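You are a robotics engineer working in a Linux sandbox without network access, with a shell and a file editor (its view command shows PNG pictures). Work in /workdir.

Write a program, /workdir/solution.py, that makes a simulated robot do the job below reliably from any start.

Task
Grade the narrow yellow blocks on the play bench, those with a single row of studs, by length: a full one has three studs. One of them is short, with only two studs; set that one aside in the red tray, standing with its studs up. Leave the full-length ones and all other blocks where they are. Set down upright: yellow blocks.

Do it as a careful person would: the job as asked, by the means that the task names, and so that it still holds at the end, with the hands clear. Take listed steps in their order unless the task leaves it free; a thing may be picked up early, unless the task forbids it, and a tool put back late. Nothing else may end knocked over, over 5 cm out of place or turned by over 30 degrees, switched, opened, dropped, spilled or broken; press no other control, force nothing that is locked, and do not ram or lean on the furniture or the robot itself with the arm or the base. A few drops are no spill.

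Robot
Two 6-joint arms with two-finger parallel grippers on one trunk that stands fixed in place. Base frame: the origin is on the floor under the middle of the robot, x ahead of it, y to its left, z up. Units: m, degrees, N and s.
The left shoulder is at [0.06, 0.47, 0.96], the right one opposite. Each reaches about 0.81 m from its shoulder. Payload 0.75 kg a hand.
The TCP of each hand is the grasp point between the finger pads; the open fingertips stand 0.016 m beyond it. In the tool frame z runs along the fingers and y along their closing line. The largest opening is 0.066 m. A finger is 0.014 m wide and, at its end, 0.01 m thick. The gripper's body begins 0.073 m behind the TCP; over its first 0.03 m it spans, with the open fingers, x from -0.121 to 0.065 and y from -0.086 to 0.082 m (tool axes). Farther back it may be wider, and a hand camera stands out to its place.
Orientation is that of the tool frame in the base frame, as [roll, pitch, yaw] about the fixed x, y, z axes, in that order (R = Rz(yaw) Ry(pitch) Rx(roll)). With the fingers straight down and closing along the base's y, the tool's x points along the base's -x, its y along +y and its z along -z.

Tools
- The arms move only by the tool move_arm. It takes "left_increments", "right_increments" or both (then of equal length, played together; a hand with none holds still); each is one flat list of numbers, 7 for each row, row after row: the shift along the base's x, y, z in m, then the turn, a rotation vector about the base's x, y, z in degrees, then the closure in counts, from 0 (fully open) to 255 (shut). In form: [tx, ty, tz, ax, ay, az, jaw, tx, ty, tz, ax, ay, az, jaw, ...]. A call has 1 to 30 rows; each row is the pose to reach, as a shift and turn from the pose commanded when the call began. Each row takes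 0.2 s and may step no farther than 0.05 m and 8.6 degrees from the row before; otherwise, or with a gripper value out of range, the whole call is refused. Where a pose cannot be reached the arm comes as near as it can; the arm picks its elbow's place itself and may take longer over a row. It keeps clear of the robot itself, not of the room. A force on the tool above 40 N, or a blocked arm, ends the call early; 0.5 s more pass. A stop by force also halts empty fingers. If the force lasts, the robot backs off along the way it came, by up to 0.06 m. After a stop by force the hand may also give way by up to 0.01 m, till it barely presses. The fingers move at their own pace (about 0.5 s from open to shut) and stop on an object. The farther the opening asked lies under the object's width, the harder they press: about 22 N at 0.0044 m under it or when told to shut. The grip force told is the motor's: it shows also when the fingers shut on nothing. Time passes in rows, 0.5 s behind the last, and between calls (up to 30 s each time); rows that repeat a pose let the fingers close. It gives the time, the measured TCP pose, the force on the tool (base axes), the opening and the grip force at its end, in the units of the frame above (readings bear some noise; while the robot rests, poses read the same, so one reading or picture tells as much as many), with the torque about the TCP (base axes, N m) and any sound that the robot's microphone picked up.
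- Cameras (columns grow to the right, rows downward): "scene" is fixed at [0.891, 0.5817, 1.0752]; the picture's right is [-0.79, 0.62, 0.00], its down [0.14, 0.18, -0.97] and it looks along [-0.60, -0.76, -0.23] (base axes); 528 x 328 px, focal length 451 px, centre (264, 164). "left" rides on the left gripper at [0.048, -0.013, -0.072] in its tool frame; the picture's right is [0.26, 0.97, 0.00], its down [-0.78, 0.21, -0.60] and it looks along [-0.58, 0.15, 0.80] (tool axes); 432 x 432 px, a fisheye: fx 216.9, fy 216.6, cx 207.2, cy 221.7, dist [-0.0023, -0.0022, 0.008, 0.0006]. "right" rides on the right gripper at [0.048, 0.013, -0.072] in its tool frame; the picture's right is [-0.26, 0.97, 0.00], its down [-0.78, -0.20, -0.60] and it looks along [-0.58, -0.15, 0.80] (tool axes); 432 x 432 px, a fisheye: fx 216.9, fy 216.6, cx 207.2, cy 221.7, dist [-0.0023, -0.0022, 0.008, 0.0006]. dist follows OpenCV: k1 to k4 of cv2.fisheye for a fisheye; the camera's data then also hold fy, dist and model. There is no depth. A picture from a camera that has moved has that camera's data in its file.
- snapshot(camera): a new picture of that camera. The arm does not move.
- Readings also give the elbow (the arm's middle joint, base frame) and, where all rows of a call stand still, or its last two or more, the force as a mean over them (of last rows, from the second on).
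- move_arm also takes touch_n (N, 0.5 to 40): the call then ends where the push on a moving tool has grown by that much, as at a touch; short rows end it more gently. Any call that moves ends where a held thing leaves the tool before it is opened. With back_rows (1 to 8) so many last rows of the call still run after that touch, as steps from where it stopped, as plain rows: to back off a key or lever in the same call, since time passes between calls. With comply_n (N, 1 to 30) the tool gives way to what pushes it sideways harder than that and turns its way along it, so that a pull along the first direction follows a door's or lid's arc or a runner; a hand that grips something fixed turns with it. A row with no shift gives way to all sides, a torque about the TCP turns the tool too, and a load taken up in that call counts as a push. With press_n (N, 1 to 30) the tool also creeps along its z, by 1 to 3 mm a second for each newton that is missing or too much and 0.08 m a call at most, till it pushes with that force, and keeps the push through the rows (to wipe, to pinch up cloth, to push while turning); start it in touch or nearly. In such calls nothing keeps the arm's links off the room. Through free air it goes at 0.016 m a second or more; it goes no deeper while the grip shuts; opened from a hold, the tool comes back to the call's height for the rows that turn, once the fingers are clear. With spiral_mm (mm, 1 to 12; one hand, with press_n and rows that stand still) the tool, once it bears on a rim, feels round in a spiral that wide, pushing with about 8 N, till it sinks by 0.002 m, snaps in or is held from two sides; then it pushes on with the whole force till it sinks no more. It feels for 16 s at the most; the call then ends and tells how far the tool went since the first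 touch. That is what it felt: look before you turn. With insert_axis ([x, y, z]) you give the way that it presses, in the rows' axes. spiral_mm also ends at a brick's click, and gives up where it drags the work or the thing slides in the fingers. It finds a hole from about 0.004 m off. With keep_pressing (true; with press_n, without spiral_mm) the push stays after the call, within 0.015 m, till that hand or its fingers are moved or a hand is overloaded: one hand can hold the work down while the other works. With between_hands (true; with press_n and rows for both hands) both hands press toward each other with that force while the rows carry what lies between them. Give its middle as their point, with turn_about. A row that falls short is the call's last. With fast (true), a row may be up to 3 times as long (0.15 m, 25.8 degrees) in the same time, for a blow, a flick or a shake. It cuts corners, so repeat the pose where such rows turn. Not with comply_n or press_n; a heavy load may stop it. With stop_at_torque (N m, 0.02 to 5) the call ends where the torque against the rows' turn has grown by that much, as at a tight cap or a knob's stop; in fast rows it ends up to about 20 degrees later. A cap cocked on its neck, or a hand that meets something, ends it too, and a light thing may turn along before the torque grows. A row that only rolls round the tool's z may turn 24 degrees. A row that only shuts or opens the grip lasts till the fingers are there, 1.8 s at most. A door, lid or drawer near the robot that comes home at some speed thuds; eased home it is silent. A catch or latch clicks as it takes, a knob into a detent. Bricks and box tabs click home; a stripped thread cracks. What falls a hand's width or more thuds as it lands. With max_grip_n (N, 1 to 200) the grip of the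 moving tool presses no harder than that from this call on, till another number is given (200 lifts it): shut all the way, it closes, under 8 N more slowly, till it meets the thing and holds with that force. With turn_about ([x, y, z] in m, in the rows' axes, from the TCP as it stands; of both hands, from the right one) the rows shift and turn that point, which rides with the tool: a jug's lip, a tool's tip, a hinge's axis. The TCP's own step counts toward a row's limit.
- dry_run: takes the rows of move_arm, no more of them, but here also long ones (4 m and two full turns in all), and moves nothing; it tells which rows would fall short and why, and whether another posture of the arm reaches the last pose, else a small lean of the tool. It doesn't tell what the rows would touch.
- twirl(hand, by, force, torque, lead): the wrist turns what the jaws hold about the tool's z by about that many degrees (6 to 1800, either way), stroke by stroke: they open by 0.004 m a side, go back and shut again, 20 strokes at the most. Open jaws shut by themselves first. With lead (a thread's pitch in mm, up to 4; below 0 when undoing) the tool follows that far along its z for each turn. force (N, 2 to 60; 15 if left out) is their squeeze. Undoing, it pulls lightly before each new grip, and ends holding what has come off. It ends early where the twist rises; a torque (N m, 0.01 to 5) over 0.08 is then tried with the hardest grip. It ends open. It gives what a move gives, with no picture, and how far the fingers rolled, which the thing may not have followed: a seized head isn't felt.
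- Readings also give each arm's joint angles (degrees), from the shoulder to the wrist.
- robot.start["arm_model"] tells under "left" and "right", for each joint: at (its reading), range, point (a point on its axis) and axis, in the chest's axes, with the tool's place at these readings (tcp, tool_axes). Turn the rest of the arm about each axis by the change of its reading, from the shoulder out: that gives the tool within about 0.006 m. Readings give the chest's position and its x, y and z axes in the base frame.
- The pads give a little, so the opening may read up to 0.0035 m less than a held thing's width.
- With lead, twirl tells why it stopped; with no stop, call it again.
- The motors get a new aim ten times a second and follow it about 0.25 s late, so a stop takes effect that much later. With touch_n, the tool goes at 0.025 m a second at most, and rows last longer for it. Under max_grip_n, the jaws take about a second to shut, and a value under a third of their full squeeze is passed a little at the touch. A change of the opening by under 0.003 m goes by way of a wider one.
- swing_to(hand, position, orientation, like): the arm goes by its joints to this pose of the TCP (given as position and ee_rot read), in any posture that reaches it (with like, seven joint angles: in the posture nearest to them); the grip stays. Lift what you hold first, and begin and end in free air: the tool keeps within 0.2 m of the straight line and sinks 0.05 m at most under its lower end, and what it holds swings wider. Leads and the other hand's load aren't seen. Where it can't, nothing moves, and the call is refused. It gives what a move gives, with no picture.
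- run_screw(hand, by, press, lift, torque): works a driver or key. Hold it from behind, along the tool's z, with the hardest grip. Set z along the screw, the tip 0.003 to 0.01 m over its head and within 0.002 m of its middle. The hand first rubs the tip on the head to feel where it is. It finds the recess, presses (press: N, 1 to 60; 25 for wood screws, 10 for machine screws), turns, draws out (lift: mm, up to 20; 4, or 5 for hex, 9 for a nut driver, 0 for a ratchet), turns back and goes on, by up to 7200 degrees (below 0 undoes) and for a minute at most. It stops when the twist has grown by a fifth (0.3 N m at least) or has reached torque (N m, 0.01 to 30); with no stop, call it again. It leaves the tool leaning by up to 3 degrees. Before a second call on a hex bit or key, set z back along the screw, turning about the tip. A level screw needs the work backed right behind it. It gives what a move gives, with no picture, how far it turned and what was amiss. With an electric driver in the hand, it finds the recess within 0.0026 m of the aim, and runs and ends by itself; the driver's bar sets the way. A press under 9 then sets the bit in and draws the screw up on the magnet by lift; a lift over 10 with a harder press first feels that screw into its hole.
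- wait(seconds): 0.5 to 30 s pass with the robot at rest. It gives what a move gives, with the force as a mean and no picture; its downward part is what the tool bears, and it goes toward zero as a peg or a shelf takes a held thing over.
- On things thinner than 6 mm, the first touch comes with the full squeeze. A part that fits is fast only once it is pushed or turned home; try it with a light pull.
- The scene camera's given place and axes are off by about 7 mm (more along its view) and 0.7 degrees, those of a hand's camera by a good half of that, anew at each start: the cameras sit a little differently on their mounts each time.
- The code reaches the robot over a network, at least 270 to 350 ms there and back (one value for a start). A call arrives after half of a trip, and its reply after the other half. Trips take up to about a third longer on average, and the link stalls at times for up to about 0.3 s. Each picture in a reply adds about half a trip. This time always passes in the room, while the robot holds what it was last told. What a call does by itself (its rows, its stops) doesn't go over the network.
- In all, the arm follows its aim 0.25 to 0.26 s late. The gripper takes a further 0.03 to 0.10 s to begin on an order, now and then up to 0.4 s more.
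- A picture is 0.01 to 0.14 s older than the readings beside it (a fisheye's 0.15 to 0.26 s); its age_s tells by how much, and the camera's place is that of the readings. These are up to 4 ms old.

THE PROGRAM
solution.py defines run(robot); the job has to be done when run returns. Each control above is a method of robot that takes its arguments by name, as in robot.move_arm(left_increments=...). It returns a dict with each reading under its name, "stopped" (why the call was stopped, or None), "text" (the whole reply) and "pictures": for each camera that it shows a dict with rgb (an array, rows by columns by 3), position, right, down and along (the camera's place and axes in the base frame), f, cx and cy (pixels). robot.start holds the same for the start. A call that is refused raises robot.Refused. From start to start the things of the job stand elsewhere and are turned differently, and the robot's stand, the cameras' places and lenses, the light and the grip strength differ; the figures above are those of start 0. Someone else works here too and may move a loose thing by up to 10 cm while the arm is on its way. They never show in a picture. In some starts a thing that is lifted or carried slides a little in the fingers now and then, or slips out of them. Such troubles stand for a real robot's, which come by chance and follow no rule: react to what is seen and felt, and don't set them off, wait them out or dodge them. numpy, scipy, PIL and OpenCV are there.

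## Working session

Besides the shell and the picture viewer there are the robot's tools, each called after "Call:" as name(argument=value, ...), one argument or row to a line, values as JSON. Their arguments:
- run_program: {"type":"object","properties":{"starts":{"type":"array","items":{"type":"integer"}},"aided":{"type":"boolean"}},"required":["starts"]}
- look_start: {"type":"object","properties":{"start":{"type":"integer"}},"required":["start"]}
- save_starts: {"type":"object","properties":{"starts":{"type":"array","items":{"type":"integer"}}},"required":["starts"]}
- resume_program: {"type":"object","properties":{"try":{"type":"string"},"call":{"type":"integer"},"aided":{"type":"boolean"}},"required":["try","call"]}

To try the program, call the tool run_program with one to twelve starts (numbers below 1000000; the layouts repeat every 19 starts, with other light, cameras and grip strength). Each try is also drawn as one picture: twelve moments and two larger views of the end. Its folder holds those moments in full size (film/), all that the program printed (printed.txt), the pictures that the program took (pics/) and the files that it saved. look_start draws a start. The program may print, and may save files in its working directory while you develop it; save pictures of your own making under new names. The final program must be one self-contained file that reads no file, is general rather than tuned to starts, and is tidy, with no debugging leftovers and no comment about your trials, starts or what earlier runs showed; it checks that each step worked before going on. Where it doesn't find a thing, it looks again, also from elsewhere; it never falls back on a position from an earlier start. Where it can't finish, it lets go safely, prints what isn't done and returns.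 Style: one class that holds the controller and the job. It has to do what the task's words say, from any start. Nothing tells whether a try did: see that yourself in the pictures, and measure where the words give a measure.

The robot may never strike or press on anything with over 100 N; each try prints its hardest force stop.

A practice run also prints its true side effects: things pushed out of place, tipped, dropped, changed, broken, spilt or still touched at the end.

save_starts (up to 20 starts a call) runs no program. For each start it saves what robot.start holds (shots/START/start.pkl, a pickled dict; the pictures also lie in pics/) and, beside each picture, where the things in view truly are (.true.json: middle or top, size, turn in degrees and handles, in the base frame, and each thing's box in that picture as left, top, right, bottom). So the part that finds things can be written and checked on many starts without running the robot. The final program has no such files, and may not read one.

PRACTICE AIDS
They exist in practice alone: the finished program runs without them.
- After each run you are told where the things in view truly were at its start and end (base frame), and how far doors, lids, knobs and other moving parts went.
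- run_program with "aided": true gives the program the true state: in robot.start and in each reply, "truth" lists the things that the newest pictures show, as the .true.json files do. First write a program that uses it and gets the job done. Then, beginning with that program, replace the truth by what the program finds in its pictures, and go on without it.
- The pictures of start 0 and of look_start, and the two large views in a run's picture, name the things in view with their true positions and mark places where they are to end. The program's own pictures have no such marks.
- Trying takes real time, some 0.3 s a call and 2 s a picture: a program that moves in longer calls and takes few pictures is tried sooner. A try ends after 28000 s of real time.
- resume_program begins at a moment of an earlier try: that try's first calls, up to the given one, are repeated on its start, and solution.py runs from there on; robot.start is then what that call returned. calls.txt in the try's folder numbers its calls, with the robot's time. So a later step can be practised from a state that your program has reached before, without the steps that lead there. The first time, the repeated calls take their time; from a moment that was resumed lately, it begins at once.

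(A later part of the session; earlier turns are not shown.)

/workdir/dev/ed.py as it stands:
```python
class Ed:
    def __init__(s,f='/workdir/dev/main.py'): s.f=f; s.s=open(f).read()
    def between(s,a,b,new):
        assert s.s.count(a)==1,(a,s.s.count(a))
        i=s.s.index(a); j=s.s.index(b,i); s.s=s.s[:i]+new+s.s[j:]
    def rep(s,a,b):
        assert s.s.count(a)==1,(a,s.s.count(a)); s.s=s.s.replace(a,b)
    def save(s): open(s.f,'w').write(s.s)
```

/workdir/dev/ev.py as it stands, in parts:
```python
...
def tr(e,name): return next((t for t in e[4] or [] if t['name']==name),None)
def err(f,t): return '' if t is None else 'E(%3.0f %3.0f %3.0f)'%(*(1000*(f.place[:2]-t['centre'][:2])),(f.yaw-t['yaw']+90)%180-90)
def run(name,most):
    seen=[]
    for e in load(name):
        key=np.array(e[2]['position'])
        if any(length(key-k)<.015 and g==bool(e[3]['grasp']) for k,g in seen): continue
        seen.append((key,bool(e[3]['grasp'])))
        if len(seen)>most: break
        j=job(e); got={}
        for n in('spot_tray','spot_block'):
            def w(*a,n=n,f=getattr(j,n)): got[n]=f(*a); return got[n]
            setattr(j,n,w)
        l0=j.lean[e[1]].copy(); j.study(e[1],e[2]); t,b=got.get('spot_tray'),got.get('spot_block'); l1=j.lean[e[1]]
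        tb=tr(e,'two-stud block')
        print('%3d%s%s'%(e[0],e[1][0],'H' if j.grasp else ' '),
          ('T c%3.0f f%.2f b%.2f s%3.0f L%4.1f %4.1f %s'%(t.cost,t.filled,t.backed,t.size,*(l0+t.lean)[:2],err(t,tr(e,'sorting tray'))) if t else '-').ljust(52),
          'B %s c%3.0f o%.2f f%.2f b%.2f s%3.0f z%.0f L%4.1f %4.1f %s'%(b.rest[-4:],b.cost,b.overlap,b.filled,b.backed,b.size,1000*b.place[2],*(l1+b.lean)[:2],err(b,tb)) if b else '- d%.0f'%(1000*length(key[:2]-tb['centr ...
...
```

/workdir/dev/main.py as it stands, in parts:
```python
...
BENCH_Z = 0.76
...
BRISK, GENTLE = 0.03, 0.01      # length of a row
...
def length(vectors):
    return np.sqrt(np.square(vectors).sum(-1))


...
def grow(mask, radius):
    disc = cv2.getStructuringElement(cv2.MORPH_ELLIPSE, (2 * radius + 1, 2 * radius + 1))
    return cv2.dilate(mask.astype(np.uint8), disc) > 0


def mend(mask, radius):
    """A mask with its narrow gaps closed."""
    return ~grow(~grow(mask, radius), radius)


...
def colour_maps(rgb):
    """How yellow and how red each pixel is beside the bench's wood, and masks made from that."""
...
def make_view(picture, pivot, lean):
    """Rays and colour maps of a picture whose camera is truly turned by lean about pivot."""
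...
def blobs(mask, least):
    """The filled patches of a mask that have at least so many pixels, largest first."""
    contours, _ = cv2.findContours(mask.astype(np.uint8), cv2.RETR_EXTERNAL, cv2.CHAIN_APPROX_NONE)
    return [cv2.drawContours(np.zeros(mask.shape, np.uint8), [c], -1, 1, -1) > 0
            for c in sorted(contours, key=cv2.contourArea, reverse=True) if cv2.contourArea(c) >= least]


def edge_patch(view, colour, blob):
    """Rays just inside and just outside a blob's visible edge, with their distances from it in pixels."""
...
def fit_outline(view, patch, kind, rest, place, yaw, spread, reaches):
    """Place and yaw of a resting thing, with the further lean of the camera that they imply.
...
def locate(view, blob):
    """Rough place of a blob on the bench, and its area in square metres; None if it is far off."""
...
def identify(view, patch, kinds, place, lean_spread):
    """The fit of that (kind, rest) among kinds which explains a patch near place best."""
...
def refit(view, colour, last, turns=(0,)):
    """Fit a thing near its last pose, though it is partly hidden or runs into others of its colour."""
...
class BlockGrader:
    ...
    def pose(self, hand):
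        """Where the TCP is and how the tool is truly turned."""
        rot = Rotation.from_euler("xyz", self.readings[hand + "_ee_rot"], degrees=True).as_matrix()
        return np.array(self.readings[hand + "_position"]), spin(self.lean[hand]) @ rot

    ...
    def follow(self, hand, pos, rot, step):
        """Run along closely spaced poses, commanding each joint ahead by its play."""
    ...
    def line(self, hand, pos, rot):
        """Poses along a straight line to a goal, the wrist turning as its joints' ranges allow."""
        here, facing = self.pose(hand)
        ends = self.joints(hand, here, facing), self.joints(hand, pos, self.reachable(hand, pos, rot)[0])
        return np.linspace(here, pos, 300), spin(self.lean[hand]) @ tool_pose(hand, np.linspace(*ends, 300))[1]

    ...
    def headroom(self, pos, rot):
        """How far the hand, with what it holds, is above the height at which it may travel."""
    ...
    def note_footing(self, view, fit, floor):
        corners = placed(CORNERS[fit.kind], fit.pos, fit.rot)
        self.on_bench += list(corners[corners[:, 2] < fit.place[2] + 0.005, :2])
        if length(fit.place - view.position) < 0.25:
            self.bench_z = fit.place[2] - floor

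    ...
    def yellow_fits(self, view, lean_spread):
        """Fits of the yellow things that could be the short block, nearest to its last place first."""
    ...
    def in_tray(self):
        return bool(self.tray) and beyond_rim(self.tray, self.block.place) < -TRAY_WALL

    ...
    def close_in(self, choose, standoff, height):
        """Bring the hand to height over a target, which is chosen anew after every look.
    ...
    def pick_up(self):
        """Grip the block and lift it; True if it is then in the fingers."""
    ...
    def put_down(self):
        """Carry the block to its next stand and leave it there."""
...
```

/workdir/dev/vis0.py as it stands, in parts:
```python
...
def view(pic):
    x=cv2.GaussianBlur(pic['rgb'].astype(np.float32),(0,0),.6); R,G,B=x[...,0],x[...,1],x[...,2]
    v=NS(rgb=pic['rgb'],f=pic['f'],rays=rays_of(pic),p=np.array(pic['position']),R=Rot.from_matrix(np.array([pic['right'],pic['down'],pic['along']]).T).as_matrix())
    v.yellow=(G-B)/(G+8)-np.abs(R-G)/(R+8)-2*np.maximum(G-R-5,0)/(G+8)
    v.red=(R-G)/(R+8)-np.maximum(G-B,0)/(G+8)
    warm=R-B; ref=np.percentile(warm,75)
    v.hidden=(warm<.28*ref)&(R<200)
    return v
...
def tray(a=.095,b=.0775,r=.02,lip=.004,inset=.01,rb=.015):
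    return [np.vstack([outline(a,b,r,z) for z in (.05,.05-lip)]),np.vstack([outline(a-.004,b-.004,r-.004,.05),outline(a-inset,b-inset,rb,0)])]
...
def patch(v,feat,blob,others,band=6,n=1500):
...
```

View /workdir/dev/sheet.png

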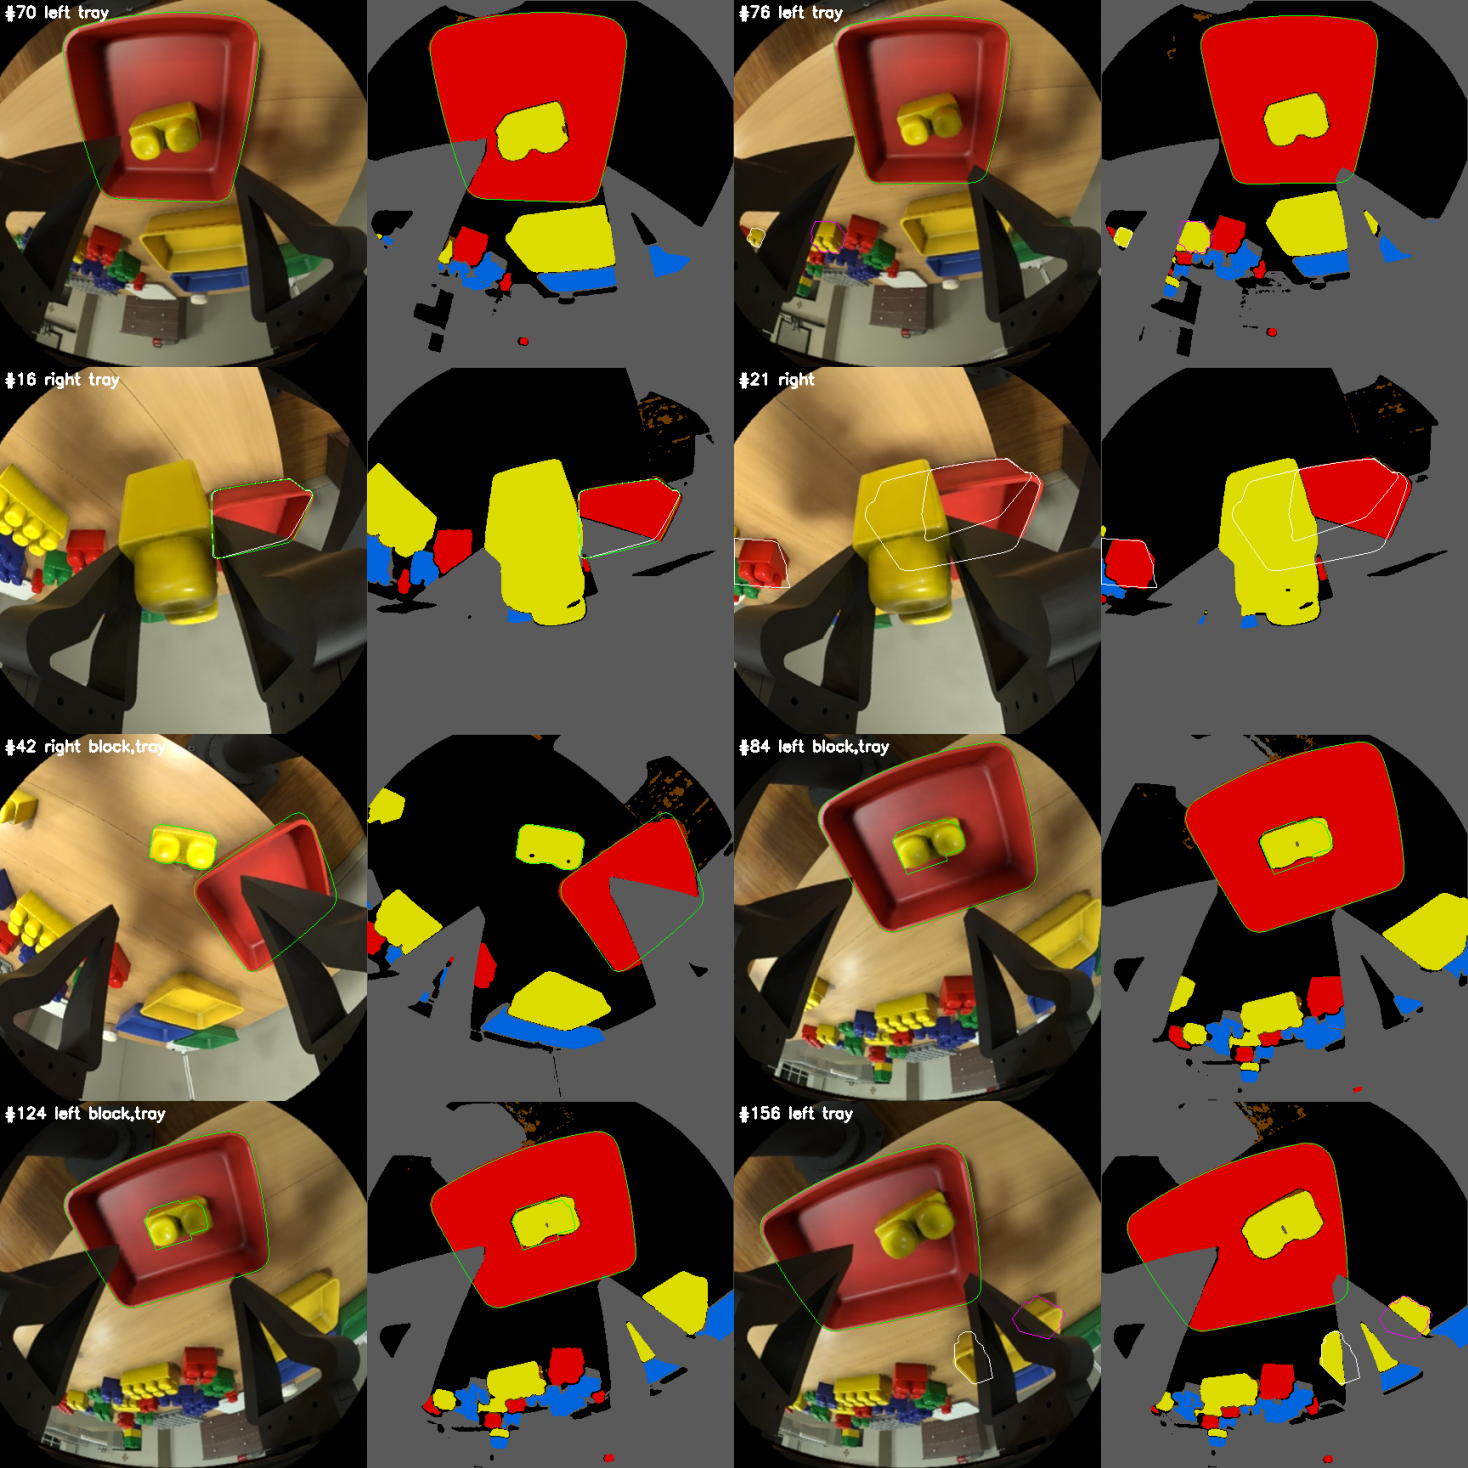

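```bash
cd /workdir/dev; cat > edit4.py <<'E'
from ed import Ed
e=Ed()
e.between('''    mask = {"yellow": mend(''','''def make_view(''','''    yellow = mend(trim((yellow > wood_yellow + 0.16) & ~hidden, 1), 1)
    red = mend((warm - np.maximum(rich, 0) > 0.1) & ~hidden, 2)
    yellow |= grow(yellow, 1) & grow(red, 2) & ~red
    # Yellow in the tray's red light is orange, and cannot be told from the room's floor.
    orange = trim((warm > wood_warm + 0.14) & (rich > wood_rich + 0.14) & ~yellow & ~red, 2)
    return {"yellow": yellow, "red": red, "orange": orange, "cool": cool, "hidden": hidden}


''')
e.rep('''    red = np.minimum(warm - np.maximum(rich, 0), 0.35)
''','')
e.rep('''def colour_maps(rgb):
    """How yellow and how red each pixel is beside the bench's wood, and masks made from that."""''','''def colour_masks(rgb):
    """Masks of the colours that matter; yellow is judged against the bench's wood."""''')
e.rep('''    level, mask = colour_maps(picture["rgb"])
''','')
e.rep('level=level, mask=mask)','mask=colour_masks(picture["rgb"]))')
e.rep('"""Rays and colour maps of','"""Rays and colour masks of')
e.rep('''def lens_radius(''','''def trim(mask, radius):
    """A mask without its thin parts."""
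    return ~mend(~mask, radius)


def lens_radius(''')
e.rep('~mend(~newly, 4)','trim(newly, 4)'); e.rep('~mend(~things, 2)','trim(things, 2)')
e.rep('~grow(~known, 2))','~grow(~known, 4))')
e.between('''    spread = (0.06, 0.06, 0.01, 60''','def refit(','''    settings = (0.06, 0.06, 0.01, 60, lean_spread, lean_spread), (patch.size / 3, 3)
    best = cheapest(fit_outline(view, patch, kind, rest, place, yaw, *settings)
                    for _, kind, rest, yaw in sorted(guesses)[:8])
    place = np.append(best.place[:2], BENCH_Z)
    return cheapest([best] + [fit_outline(view, patch, best.kind, best.rest, place, best.yaw + angle, *settings)
                              for angle in (0, 90)])


def cheapest(fits):
    return min(fits, key=lambda fit: fit.cost)


''')
e.between('''            if (fit and fit.filled > 0.96 and''','''    def yellow_fits(''','''            if (fit and fit.filled > 0.96 and fit.backed > 0.6 and fit.cost < 100 and length(fit.lean) < 9
                    and abs(fit.place[2] - BENCH_Z) < 0.03 and (fit.size > 90 or not self.tray)):
                self.tray = fit
                self.note_footing(view, fit, 0.0)
                return fit
            self.hints["tray"].append((100 - 2000 * area, place))
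        fit = self.tray and refit(view, "red", self.tray)
        if fit and fit.filled > 0.95 and fit.backed > 0.25 and fit.size > 90:
            if fit.backed > 0.45 and fit.cost < 100:
                self.tray = fit
            if length((fit.place - self.tray.place)[:2]) < 0.02:
                return fit
        return None

''')
e.between('''        for _ in range(3):
            ran = self.follow''','''    def headroom(''','''        error = np.inf
        for _ in range(3):
            ran = self.follow(hand, *self.line(hand, pos, rot), step)
            miss = self.pose(hand)[0] - pos
            stuck, error = length(miss) > error - 0.002, length(miss)
            if ran and error < tolerance:
                break
            if step <= GENTLE and miss[2] > (0.006 if stuck else 0.013):
                return False
        return error < 2 * tolerance

''')
e.between('''    def pick_up(self):''','''        hand, opening = target''','''    def pick_up(self, target):
        """Grip the block and lift it; True if it is then in the fingers."""
''')
e.between('''            if self.block.rest == "upright" and self.in_tray():''','''                self.put_down()''','''            target = not self.finished() and self.close_in(self.choose_grasp, 0.1, 0.055)
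            if self.finished():
                return True
            if target and self.pick_up(target):
''')
e.rep('''    def work(self):''','''    def finished(self):
        return self.untouched and self.block.rest == "upright" and self.in_tray()

    def work(self):''')
e.save()
E
python edit4.py; export OMP_NUM_THREADS=1; sed -i "s/tr(e,'sorting tray')/tr(e,'tray red')/; s/t\['centre'\]\[:2\])),(f.yaw/(t.get('centre') or t['top'])[:2])),(f.yaw/" ev.py; python ev.py 40 008_start10 > /tmp/a.txt 2>&1 & python ev.py 24 008_start0 > /tmp/b.txt 2>&1; wait; cat /tmp/a.txt /tmp/b.txt
```

```text
008_start10
  0r  T c 21 f1.00 b0.59 s124 L 0.6 -1.9 E( -2 -14   2)    B ight c  8 o0.97 f1.00 b0.95 s 46 z770 L 2.1 -0.6 E( -4  -6   1)
  0l  T c 12 f1.00 b0.95 s115 L 1.2 -0.1 E(  6   4   2)    - d287
  3r  -                                                    B ight c  7 o0.98 f1.00 b1.00 s 61 z769 L 1.4 -1.0 E( -1  -9   2)
  5r  T c 58 f0.95 b0.74 s 98 L 2.5 -1.5 E(-12 -14   2)    B ight c 12 o0.97 f1.00 b1.00 s 65 z764 L 0.4 -0.9 E( -4 -13   3)
  8r  -                                                    B ight c 20 o0.98 f0.99 b1.00 s 91 z763 L 0.9 -1.2 E( -2 -11   2)
 14rH T c 11 f1.00 b0.76 s159 L 3.9  0.6 E( -6 -11   1)    - d87
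 16rH -                                                    - d85
 18rH -                                                    - d86
 21rH -                                                    - d86
 26rH -                                                    - d88
 28rH -                                                    - d87
 42r  T c 54 f0.99 b0.68 s141 L 1.2 -3.1 E( -0 -16   2)    B ight c  8 o0.98 f1.00 b1.00 s 58 z770 L 1.7 -1.5 E(  1 -11   2)
 44r  T c 20 f1.00 b0.57 s120 L 2.8  1.2 E(-25 -13 -88)    B ight c 16 o0.97 f1.00 b1.00 s 62 z768 L 2.6 -0.5 E(  1  -6   3)
 47r  T c 16 f1.00 b0.57 s177 L 1.5  1.6 E(-20 -23 -88)    B ight c 18 o0.98 f0.99 b1.00 s 76 z765 L 1.4 -1.1 E(  3  -7   3)
 51r  -                                                    B ight c 14 o0.97 f1.00 b1.00 s 59 z769 L-0.3 -2.6 E(  4 -16   3)
 55r  T c 31 f1.00 b0.46 s120 L 4.6 -1.1 E( -3 -19  -0)    B ight c 21 o0.98 f1.00 b1.00 s 81 z767 L 0.6 -2.0 E(  2 -14   3)
 62rH T c 12 f1.00 b0.74 s152 L 4.1  0.4 E( -5 -11   1)    - d95
 65rH T c  8 f1.00 b0.64 s217 L 2.9 -1.3 E( -0 -13   2)    - d98
 84l  T c 13 f1.00 b0.84 s202 L 1.3  0.4 E( -1  -3   2)    B ight c 22 o0.96 f0.99 b1.00 s 59 z768 L 1.1  3.5 E( -5  -4   2)
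 86l  T c 24 f1.00 b0.80 s210 L 0.0  0.5 E( -2  -8   2)    B ight c 11 o0.97 f1.00 b1.00 s 59 z764 L 1.2  0.5 E( -1  -6   2)
 88l  T c 18 f1.00 b0.69 s277 L 0.2  0.7 E( -2  -7   1)    B ight c 55 o0.96 f0.98 b0.98 s 82 z764 L-1.9  2.7 E( -2  -9   4)
 94lH T c 16 f0.99 b0.48 s172 L 1.6  2.0 E( -6  -6   1)    - d23
 97lH T c 14 f0.99 b0.56 s222 L 1.8  1.8 E( -4  -4   1)    - d22
124l  T c 13 f1.00 b0.79 s189 L 1.4  0.4 E( -0  -3   2)    B ight c 26 o0.96 f0.99 b1.00 s 56 z766 L 2.3  3.2 E( -5  -3   2)
126l  T c 16 f1.00 b0.79 s215 L 0.2  0.9 E( -2  -8   2)    B ight c 12 o0.98 f1.00 b1.00 s 61 z764 L 0.8  0.8 E( -2  -7   1)
129l  T c 16 f1.00 b0.77 s272 L 0.7  1.2 E( -2  -6   2)    B ight c 49 o0.96 f0.99 b0.98 s 82 z764 L-1.7  2.6 E( -3  -9   3)
138lH T c 12 f0.98 b0.54 s220 L 1.8  2.2 E( -4  -4   1)    - d22
140lH T c 22 f0.99 b0.52 s167 L 2.4  0.9 E( 14  27 -89)    - d23
144lH T c 47 f0.98 b0.42 s222 L 3.0  1.2 E( 14  20 -89)    - d23
156l  T c  7 f1.00 b0.76 s205 L 1.3  0.8 E(  0  -1   2)    B ight c 25 o0.97 f0.99 b1.00 s 68 z766 L 1.3  3.3 E( -2  -4   1)
158l  T c 20 f1.00 b0.64 s188 L 1.2 -0.5 E(  6  -3   3)    B ight c 22 o0.96 f0.99 b0.99 s 56 z763 L-0.1 -1.4 E(  4  -8   2)
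008_start0
  0r  -                                                    - d263
  0l  -                                                    - d415
  3r  -                                                    B ight c  8 o0.97 f1.00 b1.00 s 57 z756 L-0.2  2.5 E( -0  -4   1)
  5r  -                                                    B ight c 12 o0.97 f1.00 b1.00 s 64 z755 L-1.5  0.9 E( -0  -2   1)
  7r  -                                                    B ight c 31 o0.97 f0.99 b0.99 s 90 z756 L 0.5  0.7 E(  2   0   1)
 13rH -                                                    - d77
 15rH -                                                    - d77
 31r  T c 16 f0.99 b0.56 s105 L 0.0 -0.3 E(  1  -4   2)    B ight c  8 o0.97 f1.00 b1.00 s 58 z756 L 0.4  0.8 E(  2  -2   1)
 36l  T c 19 f1.00 b0.38 s144 L-0.5  2.4 E(  7  -6  -1)    B ight c 17 o0.97 f0.98 b0.90 s 67 z760 L-1.5  2.4 E( -0  -5  -2)
 38l  T c 12 f1.00 b0.40 s173 L-2.2  1.1 E( 13 -11  -2)    B ight c 49 o0.94 f0.97 b1.00 s 54 z750 L 0.5  2.0 E( -2  -5  -2)
 41l  T c  7 f1.00 b0.42 s128 L-2.4  1.7 E(  9  -8  -1)    B ight c 23 o0.97 f0.99 b1.00 s 84 z756 L-1.4  0.5 E( -0  -3  -2)
 48lH T c 66 f0.99 b0.83 s148 L-3.6 -0.4 E(  4   4  -3)    - d99
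 51lH T c  9 f1.00 b0.55 s193 L-1.8  1.2 E(  1   4  -2)    - d98
 70l  T c 12 f1.00 b0.86 s208 L-1.8  1.0 E( -2   1  -2)    B ight c 35 o0.96 f0.99 b1.00 s 65 z764 L-0.9  1.6 E( -0  -1  -1)
 72l  T c 17 f1.00 b0.66 s194 L-1.5  1.0 E( -2   4  -2)    B ight c 16 o0.97 f0.99 b1.00 s 59 z765 L-1.8  2.5 E( -2  -2  -1)
 74l  T c 37 f0.99 b0.53 s176 L-1.7  1.3 E( -4   5  -2)    B ight c 24 o0.96 f0.99 b1.00 s 54 z761 L 1.2  3.2 E( -5   1  -2)
 76l  T c  9 f1.00 b0.97 s187 L-1.5  1.0 E( -1  -0  -2)    B ight c 15 o0.96 f0.99 b1.00 s 58 z766 L-0.5  2.3 E( -1   0  -1)
 78l  T c 27 f0.99 b0.86 s169 L-1.8  1.0 E( -3   2  -2)    B ight c  8 o0.98 f1.00 b0.80 s 55 z761 L 1.1 -0.5 E(  5   0  -3)
 80l  T c  6 f1.00 b0.94 s179 L-2.2  1.7 E( -2  -3  -2)    B ight c 14 o0.97 f0.99 b1.00 s 58 z766 L-2.2  2.4 E( -1  -4  -0)
 84l  T c 14 f1.00 b0.74 s196 L-1.7  0.8 E( -1   2  -2)    B ight c 18 o0.96 f0.99 b1.00 s 59 z762 L-0.5  1.1 E(  1  -1  -2)
 87r  -                                                    - d378
 90l  T c 64 f0.98 b0.74 s135 L-3.2  4.2 E( -4 -11  -1)    - d200
 93r  -                                                    - d573
 96l  T c 19 f0.98 b0.32 s 99 L-1.9  1.9 E(-16  -1  -2)    - d293
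```

```bash
cd /workdir/dev; cat > edit5.py <<'E'
from ed import Ed
e=Ed()
e.between('    def spot_tray(self','    def yellow_fits(','''    def unmoved_tray(self, view):
        fit = self.tray and refit(view, "red", self.tray)
        if not (fit and fit.filled > 0.95 and fit.backed > 0.25 and fit.size > 90):
            return None
        if fit.backed > 0.45 and fit.cost < 100:
            self.tray = fit
        return fit if length((fit.place - self.tray.place)[:2]) < 0.02 else None

    def spot_tray(self, view, lean_spread):
        """The red tray's fit. A far or partial view only confirms that it stands where it stood."""
        confirmed = self.unmoved_tray(view)
        found = [(*locate(view, blob), blob) for blob in blobs(view.mask["red"], 200)]
        for place, area, _ in [item for item in found if item[1] > 0.006][:2]:
            pieces = [blob for other, size, blob in found if size and length(other - place) < 0.14]
            patch = edge_patch(view, "red", np.any(pieces, axis=0))
            fit = patch and identify(view, patch, [("tray", "upright")], place, lean_spread)
            if (fit and fit.filled > 0.96 and fit.backed > (0.72 if confirmed else 0.6) and fit.cost < 100
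                    and length(fit.lean) < 9 and abs(fit.place[2] - BENCH_Z) < 0.03
                    and (fit.size > 90 or not self.tray)):
                self.tray = fit
                self.note_footing(view, fit, 0.0)
                return fit
            self.hints["tray"].append((100 - 2000 * area, place))
        return confirmed

''')
e.save()
E
python edit5.py; cd ..; cat dev/main.py dev/hook.py > solution.py; rm -rf runs/00[2-5]_*/pics runs/006_start[035]/pics
```

```text
(no output)
```

Call:
run_program(
  starts=[9,11,14,15,16,17,18,10,21,40],
  aided=true,
)

```text
start 9: the program ran to its end; ended at 961 s after 329 calls; force stops 0; side effects: tray red was pushed out of place; picture: runs/009_start9/film.png
truly, at the start (base frame, m): two-stud block middle [0.346, -0.14, 0.789], turned 170.0 degrees; tray red top [0.319, 0.072, 0.764], turned -102.0 degrees; sorting tray middle [0.319, 0.072, 0.785], turned -102.0 degrees; three-stud block middle [0.405, -0.29, 0.789], turned -90.0 degrees; square block middle [0.591, -0.024, 0.789], turned -42.0 degrees; sorting tray middle [0.605, 0.19, 0.785], turned -91.0 degrees; eight-stud block middle [0.585, -0.157, 0.789], turned -102.0 degrees
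truly, at the end (base frame, m): two-stud block middle [0.359, -0.063, 0.789], turned 158.0 degrees; tray red top [0.392, 0.091, 0.764], turned -109.0 degrees; three-stud block middle [0.376, -0.46, 0.776], turned -90.0 degrees; three-stud block middle [0.405, -0.29, 0.789], turned -90.0 degrees; square block middle [0.582, -0.516, 0.789], turned -42.0 degrees; two-stud block middle [0.593, -0.395, 0.776], turned -92.0 degrees; square block middle [0.577, -0.291, 0.789], turned -53.0 degrees
truly, parts that move: left bench drawer slides from 0 (shut) to 360 (open) mm: 0 at the start, 0 to 0 on the way, 0 at the end; middle bench drawer slides from 0 (shut) to 360 (open) mm: 0 at the start, 0 to 0 on the way, 0 at the end
Not done: the short yellow block does not stand in the red tray; the block did not come to rest where it should.
calls 329 looks 111 clock 961.2 picks ['False', 'False', 'True'] lowers ['True'] stops 0

start 11: the program ran to its end; ended at 120 s after 44 calls; force stops 0; side effects: none; picture: runs/009_start11/film.png
truly, at the start (base frame, m): two-stud block middle [0.524, -0.016, 0.789], turned 11.0 degrees; tray red top [0.435, 0.122, 0.764], turned -92.0 degrees; three-stud block middle [0.505, -0.24, 0.789], turned -90.0 degrees; sorting tray middle [0.435, 0.122, 0.785], turned -92.0 degrees; eight-stud block middle [0.685, -0.107, 0.789], turned -102.0 degrees; square block middle [0.677, -0.241, 0.789], turned -53.0 degrees; three-stud block middle [0.476, -0.41, 0.776], turned -90.0 degrees; square block middle [0.691, 0.026, 0.789], turned -42.0 degrees; two-stud block middle [0.693, -0.345, 0.776], turned -92.0 degrees; middle bench drawer middle [0.573, -0.34, 0.632], slid to 0.0 (shut 0.0, open 0.36); three-stud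 block middle [0.8, -0.112, 0.789], turned -127.0 degrees; two-stud block middle [0.797, -0.215, 0.789], turned -90.0 degrees
truly, at the end (base frame, m): two-stud block middle [0.432, 0.119, 0.793], turned 89.0 degrees; tray red top [0.437, 0.126, 0.764], turned -92.0 degrees; three-stud block middle [0.476, -0.41, 0.776], turned -90.0 degrees; three-stud block middle [0.505, -0.24, 0.789], turned -90.0 degrees
truly, parts that move: middle bench drawer slides from 0 (shut) to 360 (open) mm: 0 at the start, 0 to 0 on the way, 0 at the end; left bench drawer slides from 0 (shut) to 360 (open) mm: 0 at the start, 0 to 0 on the way, 0 at the end
Done: the short yellow block stands upright in the red tray.
calls 44 looks 9 clock 119.5 picks ['True'] lowers ['True'] stops 0

start 14: the program ran to its end; ended at 100 s after 35 calls; force stops 0; side effects: none; picture: runs/009_start14/film.png
truly, at the start (base frame, m): two-stud block middle [0.449, -0.109, 0.789], turned -110.0 degrees; tray red top [0.433, 0.128, 0.764], turned 166.0 degrees; sorting tray middle [0.433, 0.128, 0.785], turned 166.0 degrees; three-stud block middle [0.505, -0.34, 0.789], turned -90.0 degrees; sorting tray middle [0.705, 0.14, 0.785], turned -91.0 degrees
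truly, at the end (base frame, m): two-stud block middle [0.412, 0.12, 0.793], turned -106.0 degrees; tray red top [0.435, 0.13, 0.764], turned 165.0 degrees; three-stud block middle [0.476, -0.51, 0.776], turned -90.0 degrees; three-stud block middle [0.505, -0.34, 0.789], turned -90.0 degrees
truly, parts that move: left bench drawer slides from 0 (shut) to 360 (open) mm: 0 at the start, 0 to 0 on the way, 0 at the end; middle bench drawer slides from 0 (shut) to 360 (open) mm: 0 at the start, 0 to 0 on the way, 0 at the end
Done: the short yellow block stands upright in the red tray.
calls 35 looks 7 clock 99.3 picks ['True'] lowers ['True'] stops 0

start 15: the program ran to its end; ended at 115 s after 38 calls; force stops 0; side effects: none; picture: runs/009_start15/film.png
truly, at the start (base frame, m): two-stud block middle [0.435, -0.141, 0.789], turned -10.0 degrees; tray red top [0.373, 0.024, 0.764], turned -42.0 degrees; three-stud block middle [0.405, -0.34, 0.789], turned -90.0 degrees; square block middle [0.577, -0.341, 0.789], turned -53.0 degrees; eight-stud block middle [0.585, -0.207, 0.789], turned -102.0 degrees; sorting tray middle [0.373, 0.024, 0.785], turned -42.0 degrees; three-stud block middle [0.376, -0.51, 0.776], turned -90.0 degrees; two-stud block middle [0.593, -0.445, 0.776], turned -92.0 degrees; two-stud block middle [0.697, -0.314, 0.789], turned -90.0 degrees; square block middle [0.591, -0.074, 0.789], turned -42.0 degrees; three-stud block middle [0.7, -0.212, 0.789], turned -127.0 degrees; square block middle [0.582, -0.566, 0.789], turned -42.0 degrees; three-stud block middle [0.699, -0.425, 0.776], turned -118.0 degrees; square block middle [0.699, -0.082, 0.789], turned -70.0 degrees; eight-stud block middle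 [0.703, -0.564, 0.789], turned -46.0 degrees; sorting tray middle [0.605, 0.14, 0.785], turned -91.0 degrees
truly, at the end (base frame, m): two-stud block middle [0.378, 0.023, 0.793], turned -42.0 degrees; tray red top [0.374, 0.025, 0.764], turned -42.0 degrees; three-stud block middle [0.376, -0.51, 0.776], turned -90.0 degrees; three-stud block middle [0.405, -0.34, 0.789], turned -90.0 degrees; square block middle [0.577, -0.341, 0.789], turned -53.0 degrees; two-stud block middle [0.593, -0.445, 0.776], turned -92.0 degrees; square block middle [0.582, -0.566, 0.789], turned -42.0 degrees
Done: the short yellow block stands upright in the red tray.
calls 38 looks 8 clock 115.3 picks ['True'] lowers ['True'] stops 0

start 16: the program ran to its end; ended at 99 s after 36 calls; force stops 0; side effects: none; picture: runs/009_start16/film.png
truly, at the start (base frame, m): two-stud block middle [0.432, -0.108, 0.789], turned -61.0 degrees; tray red top [0.386, 0.146, 0.764], turned 142.0 degrees; sorting tray middle [0.386, 0.146, 0.785], turned 142.0 degrees; three-stud block middle [0.455, -0.29, 0.789], turned -90.0 degrees; sorting tray middle [0.655, 0.19, 0.785], turned -91.0 degrees
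truly, at the end (base frame, m): two-stud block middle [0.392, 0.124, 0.793], turned -124.0 degrees; tray red top [0.386, 0.146, 0.764], turned 142.0 degrees; three-stud block middle [0.426, -0.46, 0.776], turned -90.0 degrees; three-stud block middle [0.455, -0.29, 0.789], turned -90.0 degrees; sorting tray middle [0.386, 0.146, 0.785], turned 142.0 degrees; square block middle [0.632, -0.516, 0.789], turned -42.0 degrees
truly, parts that move: left bench drawer slides from 0 (shut) to 360 (open) mm: 0 at the start, 0 to 0 on the way, 0 at the end; middle bench drawer slides from 0 (shut) to 360 (open) mm: 0 at the start, 0 to 0 on the way, 0 at the end
Done: the short yellow block stands upright in the red tray.
calls 36 looks 7 clock 99.0 picks ['True'] lowers ['True'] stops 0

start 17: the program ran to its end; ended at 162 s after 62 calls; force stops 0; side effects: none; picture: runs/009_start17/film.png
truly, at the start (base frame, m): two-stud block middle [0.49, -0.088, 0.789], turned 66.0 degrees; tray red top [0.4, 0.162, 0.764], turned 56.0 degrees; sorting tray middle [0.4, 0.162, 0.785], turned 56.0 degrees; three-stud block middle [0.455, -0.29, 0.789], turned -90.0 degrees; eight-stud block middle [0.635, -0.157, 0.789], turned -102.0 degrees; square block middle [0.641, -0.024, 0.789], turned -42.0 degrees; square block middle [0.627, -0.291, 0.789], turned -53.0 degrees
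truly, at the end (base frame, m): two-stud block middle [0.387, 0.156, 0.793], turned 96.0 degrees; three-stud block middle [0.426, -0.46, 0.776], turned -90.0 degrees; three-stud block middle [0.455, -0.29, 0.789], turned -90.0 degrees; sorting tray middle [0.387, 0.162, 0.785], turned 56.0 degrees; square block middle [0.632, -0.516, 0.789], turned -42.0 degrees
Done: the short yellow block stands upright in the red tray.
calls 62 looks 11 clock 161.4 picks ['True', 'True'] lowers ['True', 'True'] stops 0

start 18: the program ran to its end; ended at 129 s after 44 calls; force stops 0; side effects: none; picture: runs/009_start18/film.png
truly, at the start (base frame, m): two-stud block middle [0.462, -0.18, 0.789], turned -66.0 degrees; tray red top [0.391, -0.001, 0.764], turned -26.0 degrees; three-stud block middle [0.405, -0.34, 0.789], turned -90.0 degrees; sorting tray middle [0.391, -0.001, 0.785], turned -26.0 degrees; square block middle [0.577, -0.341, 0.789], turned -53.0 degrees; three-stud block middle [0.376, -0.51, 0.776], turned -90.0 degrees; eight-stud block middle [0.585, -0.207, 0.789], turned -102.0 degrees; two-stud block middle [0.593, -0.445, 0.776], turned -92.0 degrees; square block middle [0.591, -0.074, 0.789], turned -42.0 degrees; sorting tray middle [0.605, 0.14, 0.785], turned -91.0 degrees; two-stud block middle [0.697, -0.314, 0.789], turned -90.0 degrees; square block middle [0.582, -0.566, 0.789], turned -42.0 degrees; three-stud block middle [0.7, -0.212, 0.789], turned -127.0 degrees; three-stud block middle [0.699, -0.425, 0.776], turned -118.0 degrees; square block middle [0.699, -0.082, 0.789], turned -70.0 degrees; eight-stud block middle [0.703, -0.564, 0.789], turned -46.0 degrees
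truly, at the end (base frame, m): two-stud block middle [0.4, 0.003, 0.793], turned -93.0 degrees; tray red top [0.405, -0.002, 0.764], turned -25.0 degrees; three-stud block middle [0.376, -0.51, 0.776], turned -90.0 degrees; three-stud block middle [0.405, -0.34, 0.789], turned -90.0 degrees; square block middle [0.577, -0.341, 0.789], turned -53.0 degrees; two-stud block middle [0.593, -0.445, 0.776], turned -92.0 degrees; square block middle [0.582, -0.566, 0.789], turned -42.0 degrees
Done: the short yellow block stands upright in the red tray.
calls 44 looks 9 clock 129.2 picks ['True'] lowers ['True'] stops 0

start 10: the program ran to its end; ended at 101 s after 37 calls; force stops 0; side effects: none; picture: runs/009_start10/film.png
truly, at the start (base frame, m): two-stud block middle [0.453, -0.063, 0.789], turned 84.0 degrees; tray red top [0.377, 0.106, 0.764], turned 73.0 degrees; three-stud block middle [0.455, -0.29, 0.789], turned -90.0 degrees; sorting tray middle [0.377, 0.106, 0.785], turned 73.0 degrees; eight-stud block middle [0.635, -0.157, 0.789], turned -102.0 degrees; square block middle [0.641, -0.024, 0.789], turned -42.0 degrees; square block middle [0.627, -0.291, 0.789], turned -53.0 degrees; sorting tray middle [0.655, 0.19, 0.785], turned -91.0 degrees; three-stud block middle [0.75, -0.162, 0.789], turned -127.0 degrees; three-stud block middle [0.426, -0.46, 0.776], turned -90.0 degrees; square block middle [0.749, -0.032, 0.789], turned -70.0 degrees; two-stud block middle [0.643, -0.395, 0.776], turned -92.0 degrees; two-stud block middle [0.747, -0.264, 0.789], turned -90.0 degrees
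truly, at the end (base frame, m): two-stud block middle [0.366, 0.085, 0.793], turned 72.0 degrees; tray red top [0.377, 0.106, 0.764], turned 72.0 degrees; three-stud block middle [0.426, -0.46, 0.776], turned -90.0 degrees; three-stud block middle [0.455, -0.29, 0.789], turned -90.0 degrees; square block middle [0.632, -0.516, 0.789], turned -42.0 degrees
Done: the short yellow block stands upright in the red tray.
calls 37 looks 7 clock 100.8 picks ['True'] lowers ['True'] stops 0

start 21: the program ran to its end; ended at 104 s after 40 calls; force stops 0; side effects: none; picture: runs/009_start21/film.png
truly, at the start (base frame, m): two-stud block middle [0.573, -0.26, 0.789], turned 78.0 degrees; tray red top [0.433, 0.063, 0.764], turned -170.0 degrees; sorting tray middle [0.433, 0.063, 0.785], turned -170.0 degrees; three-stud block middle [0.505, -0.44, 0.789], turned -90.0 degrees; sorting tray middle [0.705, 0.04, 0.785], turned -91.0 degrees
truly, at the end (base frame, m): two-stud block middle [0.409, 0.061, 0.793], turned 60.0 degrees; tray red top [0.433, 0.063, 0.764], turned -170.0 degrees; three-stud block middle [0.505, -0.44, 0.789], turned -90.0 degrees; three-stud block middle [0.476, -0.61, 0.776], turned -90.0 degrees
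truly, parts that move: left bench drawer slides from 0 (shut) to 360 (open) mm: 0 at the start, 0 to 0 on the way, 0 at the end
Done: the short yellow block stands upright in the red tray.
calls 40 looks 6 clock 104.2 picks ['True'] lowers ['True'] stops 0

start 40: the program ran to its end; ended at 102 s after 37 calls; force stops 0; side effects: none; picture: runs/009_start40/film.png
truly, at the start (base frame, m): two-stud block middle [0.573, -0.26, 0.789], turned 78.0 degrees; tray red top [0.433, 0.063, 0.764], turned -170.0 degrees; sorting tray middle [0.433, 0.063, 0.785], turned -170.0 degrees; sorting tray middle [0.705, 0.04, 0.785], turned -91.0 degrees; left bench drawer middle [0.573, -0.005, 0.632], slid to 0.0 (shut 0.0, open 0.36); square block middle [0.691, -0.174, 0.789], turned -42.0 degrees; three-stud block middle [0.505, -0.44, 0.789], turned -90.0 degrees
truly, at the end (base frame, m): two-stud block middle [0.42, 0.059, 0.793], turned 60.0 degrees; tray red top [0.434, 0.064, 0.764], turned -170.0 degrees; three-stud block middle [0.505, -0.44, 0.789], turned -90.0 degrees; three-stud block middle [0.476, -0.61, 0.776], turned -90.0 degrees
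truly, parts that move: left bench drawer slides from 0 (shut) to 360 (open) mm: 0 at the start, 0 to 0 on the way, 0 at the end
Done: the short yellow block stands upright in the red tray.
calls 37 looks 6 clock 101.5 picks ['True'] lowers ['True'] stops 0
```

```bash
cd /workdir; grep -v '^study\|add_hint' runs/009_start9/trace.txt | cut -c1-135 | head -100
```

```text
spot_tray upright [306 70 777] yaw 78 c14 o0.99 f1.00 b1.00 s95 lean[0.3 -0.9] ERR[-13 -2] -0 tilt None 
spot_block none (5.3s)
spot_tray upright [321 77 772] yaw 82 c18 o0.99 f1.00 b0.82 s128 lean[-0.4 -2.3] ERR[2 5] 4 tilt None 
spot_block none (2.1s)
   #1 mv l rows 13 t=13.5 [280 451 1066] cmd [-55 327 30] F [11.0 -1.7 3.9] w 0.0659  
   #2 mv r rows 9 t=16.2 [360 -153 908] cmd [96 -39 -176] F [2.0 3.0 6.3] w 0.0662  
spot_tray upright [312 73 767] yaw 79 c15 o0.98 f1.00 b0.34 s111 lean[-0.7 0.6] ERR[-7 1] 1 tilt None 
spot_block upright [344 -142 761] yaw 170 c7 o0.98 f1.00 b1.00 s58 lean[-2.2 -0.3] ERR[-2 -2] -0 tilt 0 (1.8s)
search == True (3.0s)
choose_grasp hand=right needs=block cost=0.3[0 0 27] [344 -142 788] tilt 7 roll -0 yaw -10 gap 37 (2.8s)
   #4 mv r rows 11 t=25.4 [331 -142 885] cmd [-28 15 -8] F [10.4 12.8 -2.0] w 0.0662  
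spot_tray upright [324 64 760] yaw 77 c34 o0.99 f1.00 b0.46 s120 lean[-1.1 -1.5] ERR[5 -8] -1 tilt None 
spot_block upright [342 -143 760] yaw 169 c36 o0.96 f0.99 b1.00 s64 lean[0.1 1.5] ERR[-4 -3] -1 tilt 0 (1.5s)
choose_grasp hand=right needs=block cost=0.2[0 0 27] [342 -143 787] tilt 7 roll -0 yaw -11 gap 37 (2.3s)
   #6 mv r rows 7 t=32.7 [340 -141 845] cmd [9 -3 -56] F [1.2 3.0 5.6] w 0.0662  
   #7 mv r rows 2 t=34.0 [342 -144 841] cmd [4 2 0] F [-11.0 -12.0 0.7] w 0.0662  
spot_block upright [340 -60 761] yaw 156 c32 o0.97 f1.00 b0.99 s97 lean[-0.1 -0.5] ERR[2 -3] -2 tilt 0 (2.4s)
choose_grasp hand=right needs=block cost=98.3[25 0 29] [318 -50 790] tilt 38 roll 0 yaw 156 gap 2 (2.7s)
   #9 mv r rows 4 t=41.8 [343 -144 874] cmd [2 2 50] F [-1.2 0.1 -9.2] w 0.0662  
   #10 mv r rows 30 t=48.6 [373 -74 874] cmd [28 67 -14] F [-21.1 -15.5 0.2] w 0.0662  
   #11 mv r rows 1 t=49.6 [373 -73 874] cmd [0 0 0] F [-19.5 -15.6 0.7] w 0.0662  
spot_tray upright [317 75 764] yaw 78 c95 o0.91 f0.97 b0.50 s121 lean[-2.0 0.6] ERR[-2 3] -0 tilt None 
spot_block upright [340 -57 767] yaw 159 c21 o0.97 f0.99 b0.91 s73 lean[-1.7 -1.4] ERR[2 -0] 1 tilt 0 
choose_grasp hand=right needs=block cost=53.8[-16 0 58] [355 -63 825] tilt 15 roll -0 yaw -21 gap 3 (2.3s)
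   #13 mv r rows 30 t=61.2 [335 -56 914] cmd [-41 18 56] F [13.2 21.5 0.0] w 0.0662  
   #14 mv r rows 3 t=62.6 [332 -54 917] cmd [-3 1 3] F [12.7 20.2 0.0] w 0.0662  
spot_tray upright [318 64 764] yaw 78 c6 o0.99 f1.00 b0.41 s162 lean[0.4 -0.0] ERR[-1 -8] -0 tilt None 
spot_block upright [342 -63 754] yaw 157 c37 o0.95 f0.98 b0.96 s54 lean[1.1 -0.8] ERR[4 -6] -1 tilt 0 (1.7s)
choose_grasp hand=right needs=block cost=19.9[-25 0 29] [365 -73 783] tilt -30 roll -0 yaw -23 gap 8 (2.0s)
   #16 mv r rows 9 t=70.1 [409 -92 875] cmd [80 -37 -58] F [-21.0 -15.0 0.0] w 0.0662  
spot_tray upright [327 64 766] yaw 78 c17 o0.99 f1.00 b0.44 s143 lean[-1.9 -1.5] ERR[8 -8] -0 tilt None 
spot_block upright [337 -56 764] yaw 160 c52 o0.95 f0.98 b1.00 s61 lean[0.6 2.0] ERR[-1 1] 2 tilt 0 
choose_grasp hand=right needs=block cost=83.1[-16 0 58] [352 -61 822] tilt 23 roll 0 yaw -20 gap 2 (2.0s)
   #18 mv r rows 11 t=77.3 [319 -48 911] cmd [-94 44 51] F [9.5 20.3 -0.7] w 0.0662  
spot_tray upright [318 64 763] yaw 77 c7 o0.99 f1.00 b0.45 s166 lean[0.8 -0.2] ERR[-1 -8] -1 tilt None 
spot_block upright [347 -68 754] yaw 157 c49 o0.95 f0.97 b0.95 s56 lean[0.0 -2.2] ERR[9 -11] -1 tilt 0 (2.0s)
choose_grasp hand=right needs=block cost=20.9[-25 0 29] [369 -78 783] tilt -7 roll 0 yaw -23 gap 7 (3.0s)
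   #20 mv r rows 7 t=85.9 [381 -83 887] cmd [65 -34 -39] F [-15.4 -15.7 -2.8] w 0.0662  
spot_tray upright [323 66 766] yaw 77 c18 o0.99 f1.00 b0.43 s147 lean[0.0 -0.3] ERR[4 -6] -1 tilt None 
unmoved_block used 
spot_block upright [338 -58 760] yaw 156 c87 o0.92 f0.94 b0.98 s62 lean[0.4 0.8] ERR[0 -1] -2 tilt 0 (5.9s)
choose_grasp hand=right needs=block cost=43.3[-16 0 58] [353 -64 818] tilt 7 roll 0 yaw -24 gap 4 (2.2s)
   #22 mv r rows 4 t=97.0 [342 -60 912] cmd [-41 22 41] F [12.5 20.8 0.2] w 0.0662  
spot_tray upright [319 65 766] yaw 78 c8 o0.99 f1.00 b0.40 s160 lean[0.9 -0.0] ERR[-0 -7] -0 tilt None 
spot_block upright [337 -62 757] yaw 157 c18 o0.95 f0.99 b0.90 s55 lean[0.6 1.0] ERR[-1 -5] -1 tilt 0 
choose_grasp hand=right needs=block cost=27.8[-16 0 58] [352 -68 815] tilt 0 roll -0 yaw -23 gap 6 (2.2s)
   #24 mv r rows 7 t=103.8 [350 -68 877] cmd [9 -10 -57] F [2.6 2.9 5.8] w 0.0662  
   #25 mv r rows 2 t=105.0 [352 -69 870] cmd [4 2 -2] F [-13.0 -15.6 -1.3] w 0.0662  
spot_tray upright [322 66 764] yaw 77 c20 o0.99 f1.00 b0.41 s173 lean[0.9 -0.3] ERR[3 -6] -1 tilt None 
spot_block upright [341 -60 760] yaw 157 c12 o0.97 f1.00 b0.94 s70 lean[0.6 -1.7] ERR[3 -3] -1 tilt 0 (1.6s)
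choose_grasp hand=right needs=block cost=40.9[-25 0 29] [364 -69 789] tilt -30 roll 0 yaw -23 gap 5 (2.6s)
   #27 mv r rows 7 t=113.3 [409 -88 875] cmd [57 -20 6] F [-23.0 -15.8 -0.6] w 0.0662  
spot_tray upright [325 66 764] yaw 78 c48 o0.98 f1.00 b0.40 s145 lean[-1.2 -0.7] ERR[6 -6] -0 tilt None 
unmoved_block used 
spot_block upright [339 -56 763] yaw 161 c108 o0.91 f0.94 b1.00 s61 lean[0.2 0.8] ERR[1 1] 3 tilt 0 (3.9s)
   #29 mv r rows 16 t=122.6 [342 -56 908] cmd [-71 32 49] F [14.2 20.5 -0.4] w 0.0662  
spot_tray upright [322 65 767] yaw 79 c45 o0.98 f0.99 b0.72 s148 lean[-0.8 -2.2] ERR[3 -7] 1 tilt None 
spot_block upright [339 -57 763] yaw 157 c9 o0.97 f1.00 b1.00 s58 lean[0.3 1.4] ERR[1 -0] -1 tilt 0 
search == True (2.3s)
choose_grasp hand=right needs=block cost=86.6[25 0 29] [316 -48 792] tilt 30 roll -0 yaw 157 gap 2 (2.1s)
   #31 mv r rows 19 t=132.1 [361 -67 884] cmd [22 -11 -41] F [-12.8 -11.6 1.7] w 0.0662  
spot_tray upright [322 67 773] yaw 79 c87 o0.96 f0.97 b0.57 s133 lean[0.6 2.0] ERR[3 -5] 1 tilt None 
spot_block upright [340 -58 768] yaw 159 c26 o0.97 f0.99 b0.95 s73 lean[-0.8 1.6] ERR[2 -1] 1 tilt 0 (1.8s)
choose_grasp hand=right needs=block cost=124.5[25 0 29] [316 -49 797] tilt 38 roll 0 yaw 159 gap 0 (2.0s)
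   #33 mv r rows 8 t=139.6 [316 -50 847] cmd [-47 18 -29] F [12.9 11.4 -1.2] w 0.0662  
   #34 mv r rows 3 t=141.0 [316 -48 852] cmd [4 4 15] F [-4.3 -2.8 -6.6] w 0.0662  
spot_tray upright [320 68 772] yaw 81 c115 o0.97 f0.98 b0.38 s161 lean[0.8 1.9] ERR[1 -4] 3 tilt None 
spot_block upright [338 -55 767] yaw 158 c29 o0.98 f0.99 b0.81 s118 lean[0.1 1.8] ERR[0 2] 0 tilt 0 (2.3s)
choose_grasp hand=right needs=block cost=94.4[25 0 29] [315 -46 796] tilt 30 roll 0 yaw 158 gap 2 (2.6s)
   #36 mv r rows 3 t=148.9 [316 -47 848] cmd [-3 -0 -5] F [17.1 16.7 -5.3] w 0.0662  
   #37 mv r rows 2 t=150.2 [314 -45 851] cmd [-2 2 3] F [9.1 9.8 -5.6] w 0.0662  
spot_tray upright [320 68 768] yaw 79 c111 o0.96 f0.97 b0.43 s165 lean[0.2 1.4] ERR[1 -4] 1 tilt None 
spot_block upright [337 -55 765] yaw 158 c37 o0.97 f0.99 b0.96 s110 lean[0.7 1.5] ERR[-1 2] -0 tilt 0 (2.2s)
choose_grasp hand=right needs=block cost=88.6[25 0 29] [313 -45 794] tilt 30 roll 0 yaw 158 gap 2 (2.4s)
   #39 mv r rows 4 t=158.5 [314 -45 852] cmd [0 0 0] F [9.1 8.7 -6.0] w 0.0430  
   #40 mv r rows 9 t=161.1 [316 -38 830] cmd [-3 -3 -72] F [-1.8 -6.8 29.4] w 0.0422  
move FAILED to [313 -45 794] 
   #41 mv r rows 5 t=162.9 [313 -52 829] cmd [1 -8 28] F [-0.4 1.7 4.5] w 0.0430  
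   #42 mv r rows 3 t=164.3 [311 -51 830] cmd [-0 6 15] F [1.7 2.2 -3.2] w 0.0433  
   #43 mv r rows 3 t=165.7 [309 -51 834] cmd [0 3 12] F [5.2 4.5 -7.0] w 0.0431  
move FAILED to [312 -48 842] 
   #44 mv r rows 7 t=167.9 [316 -38 830] cmd [-2 -3 -57] F [7.4 1.7 33.1] w 0.0418  
move FAILED to [312 -48 794] 
   #45 mv r rows 3 t=169.4 [313 -46 831] cmd [1 -3 15] F [-13.2 -16.2 17.7] w 0.0424  
   #46 mv r rows 4 t=171.0 [314 -46 833] cmd [5 6 26] F [2.4 3.3 1.5] w 0.0430  
   #47 mv r rows 2 t=172.2 [315 -45 833] cmd [-0 2 9] F [8.3 9.2 -2.2] w 0.0430  
move FAILED to [315 -43 842] 
   #48 mv r rows 7 t=174.4 [319 -34 831] cmd [-6 -2 -56] F [5.5 -1.1 36.0] w 0.0419  
move FAILED to [315 -43 794] 
reach_round == False 
pick_up == False 
   #49 mv r rows 5 t=176.2 [312 -46 842] cmd [4 4 73] F [-1.0 -1.9 -9.5] w 0.0431  
   #50 mv r rows 4 t=177.9 [320 -32 886] cmd [7 11 44] F [-0.2 0.0 -8.0] w 0.0431  
   #51 mv r rows 20 t=182.7 [337 -56 916] cmd [14 -25 26] F [14.9 20.5 0.4] w 0.0431  
   #52 mv r rows 4 t=184.5 [337 -56 917] cmd [0 0 0] F [5.1 6.6 -3.9] w 0.0660  
spot_tray upright [328 65 768] yaw 73 c30 o0.98 f0.99 b0.71 s144 lean[0.9 -0.9] ERR[1 -6] -0 tilt None 
spot_block upright [340 -56 762] yaw 156 c7 o0.98 f1.00 b1.00 s56 lean[0.1 1.1] ERR[-0 0] -2 tilt 0 (1.6s)
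search == True (2.6s)
choose_grasp hand=right needs=block cost=34.3[25 0 29] [317 -46 791] tilt 30 roll -0 yaw 156 gap 5 (2.0s)
   #54 mv r rows 19 t=194.1 [362 -65 883] cmd [27 -10 -50] F [-18.9 -16.8 -0.1] w 0.0660  
```

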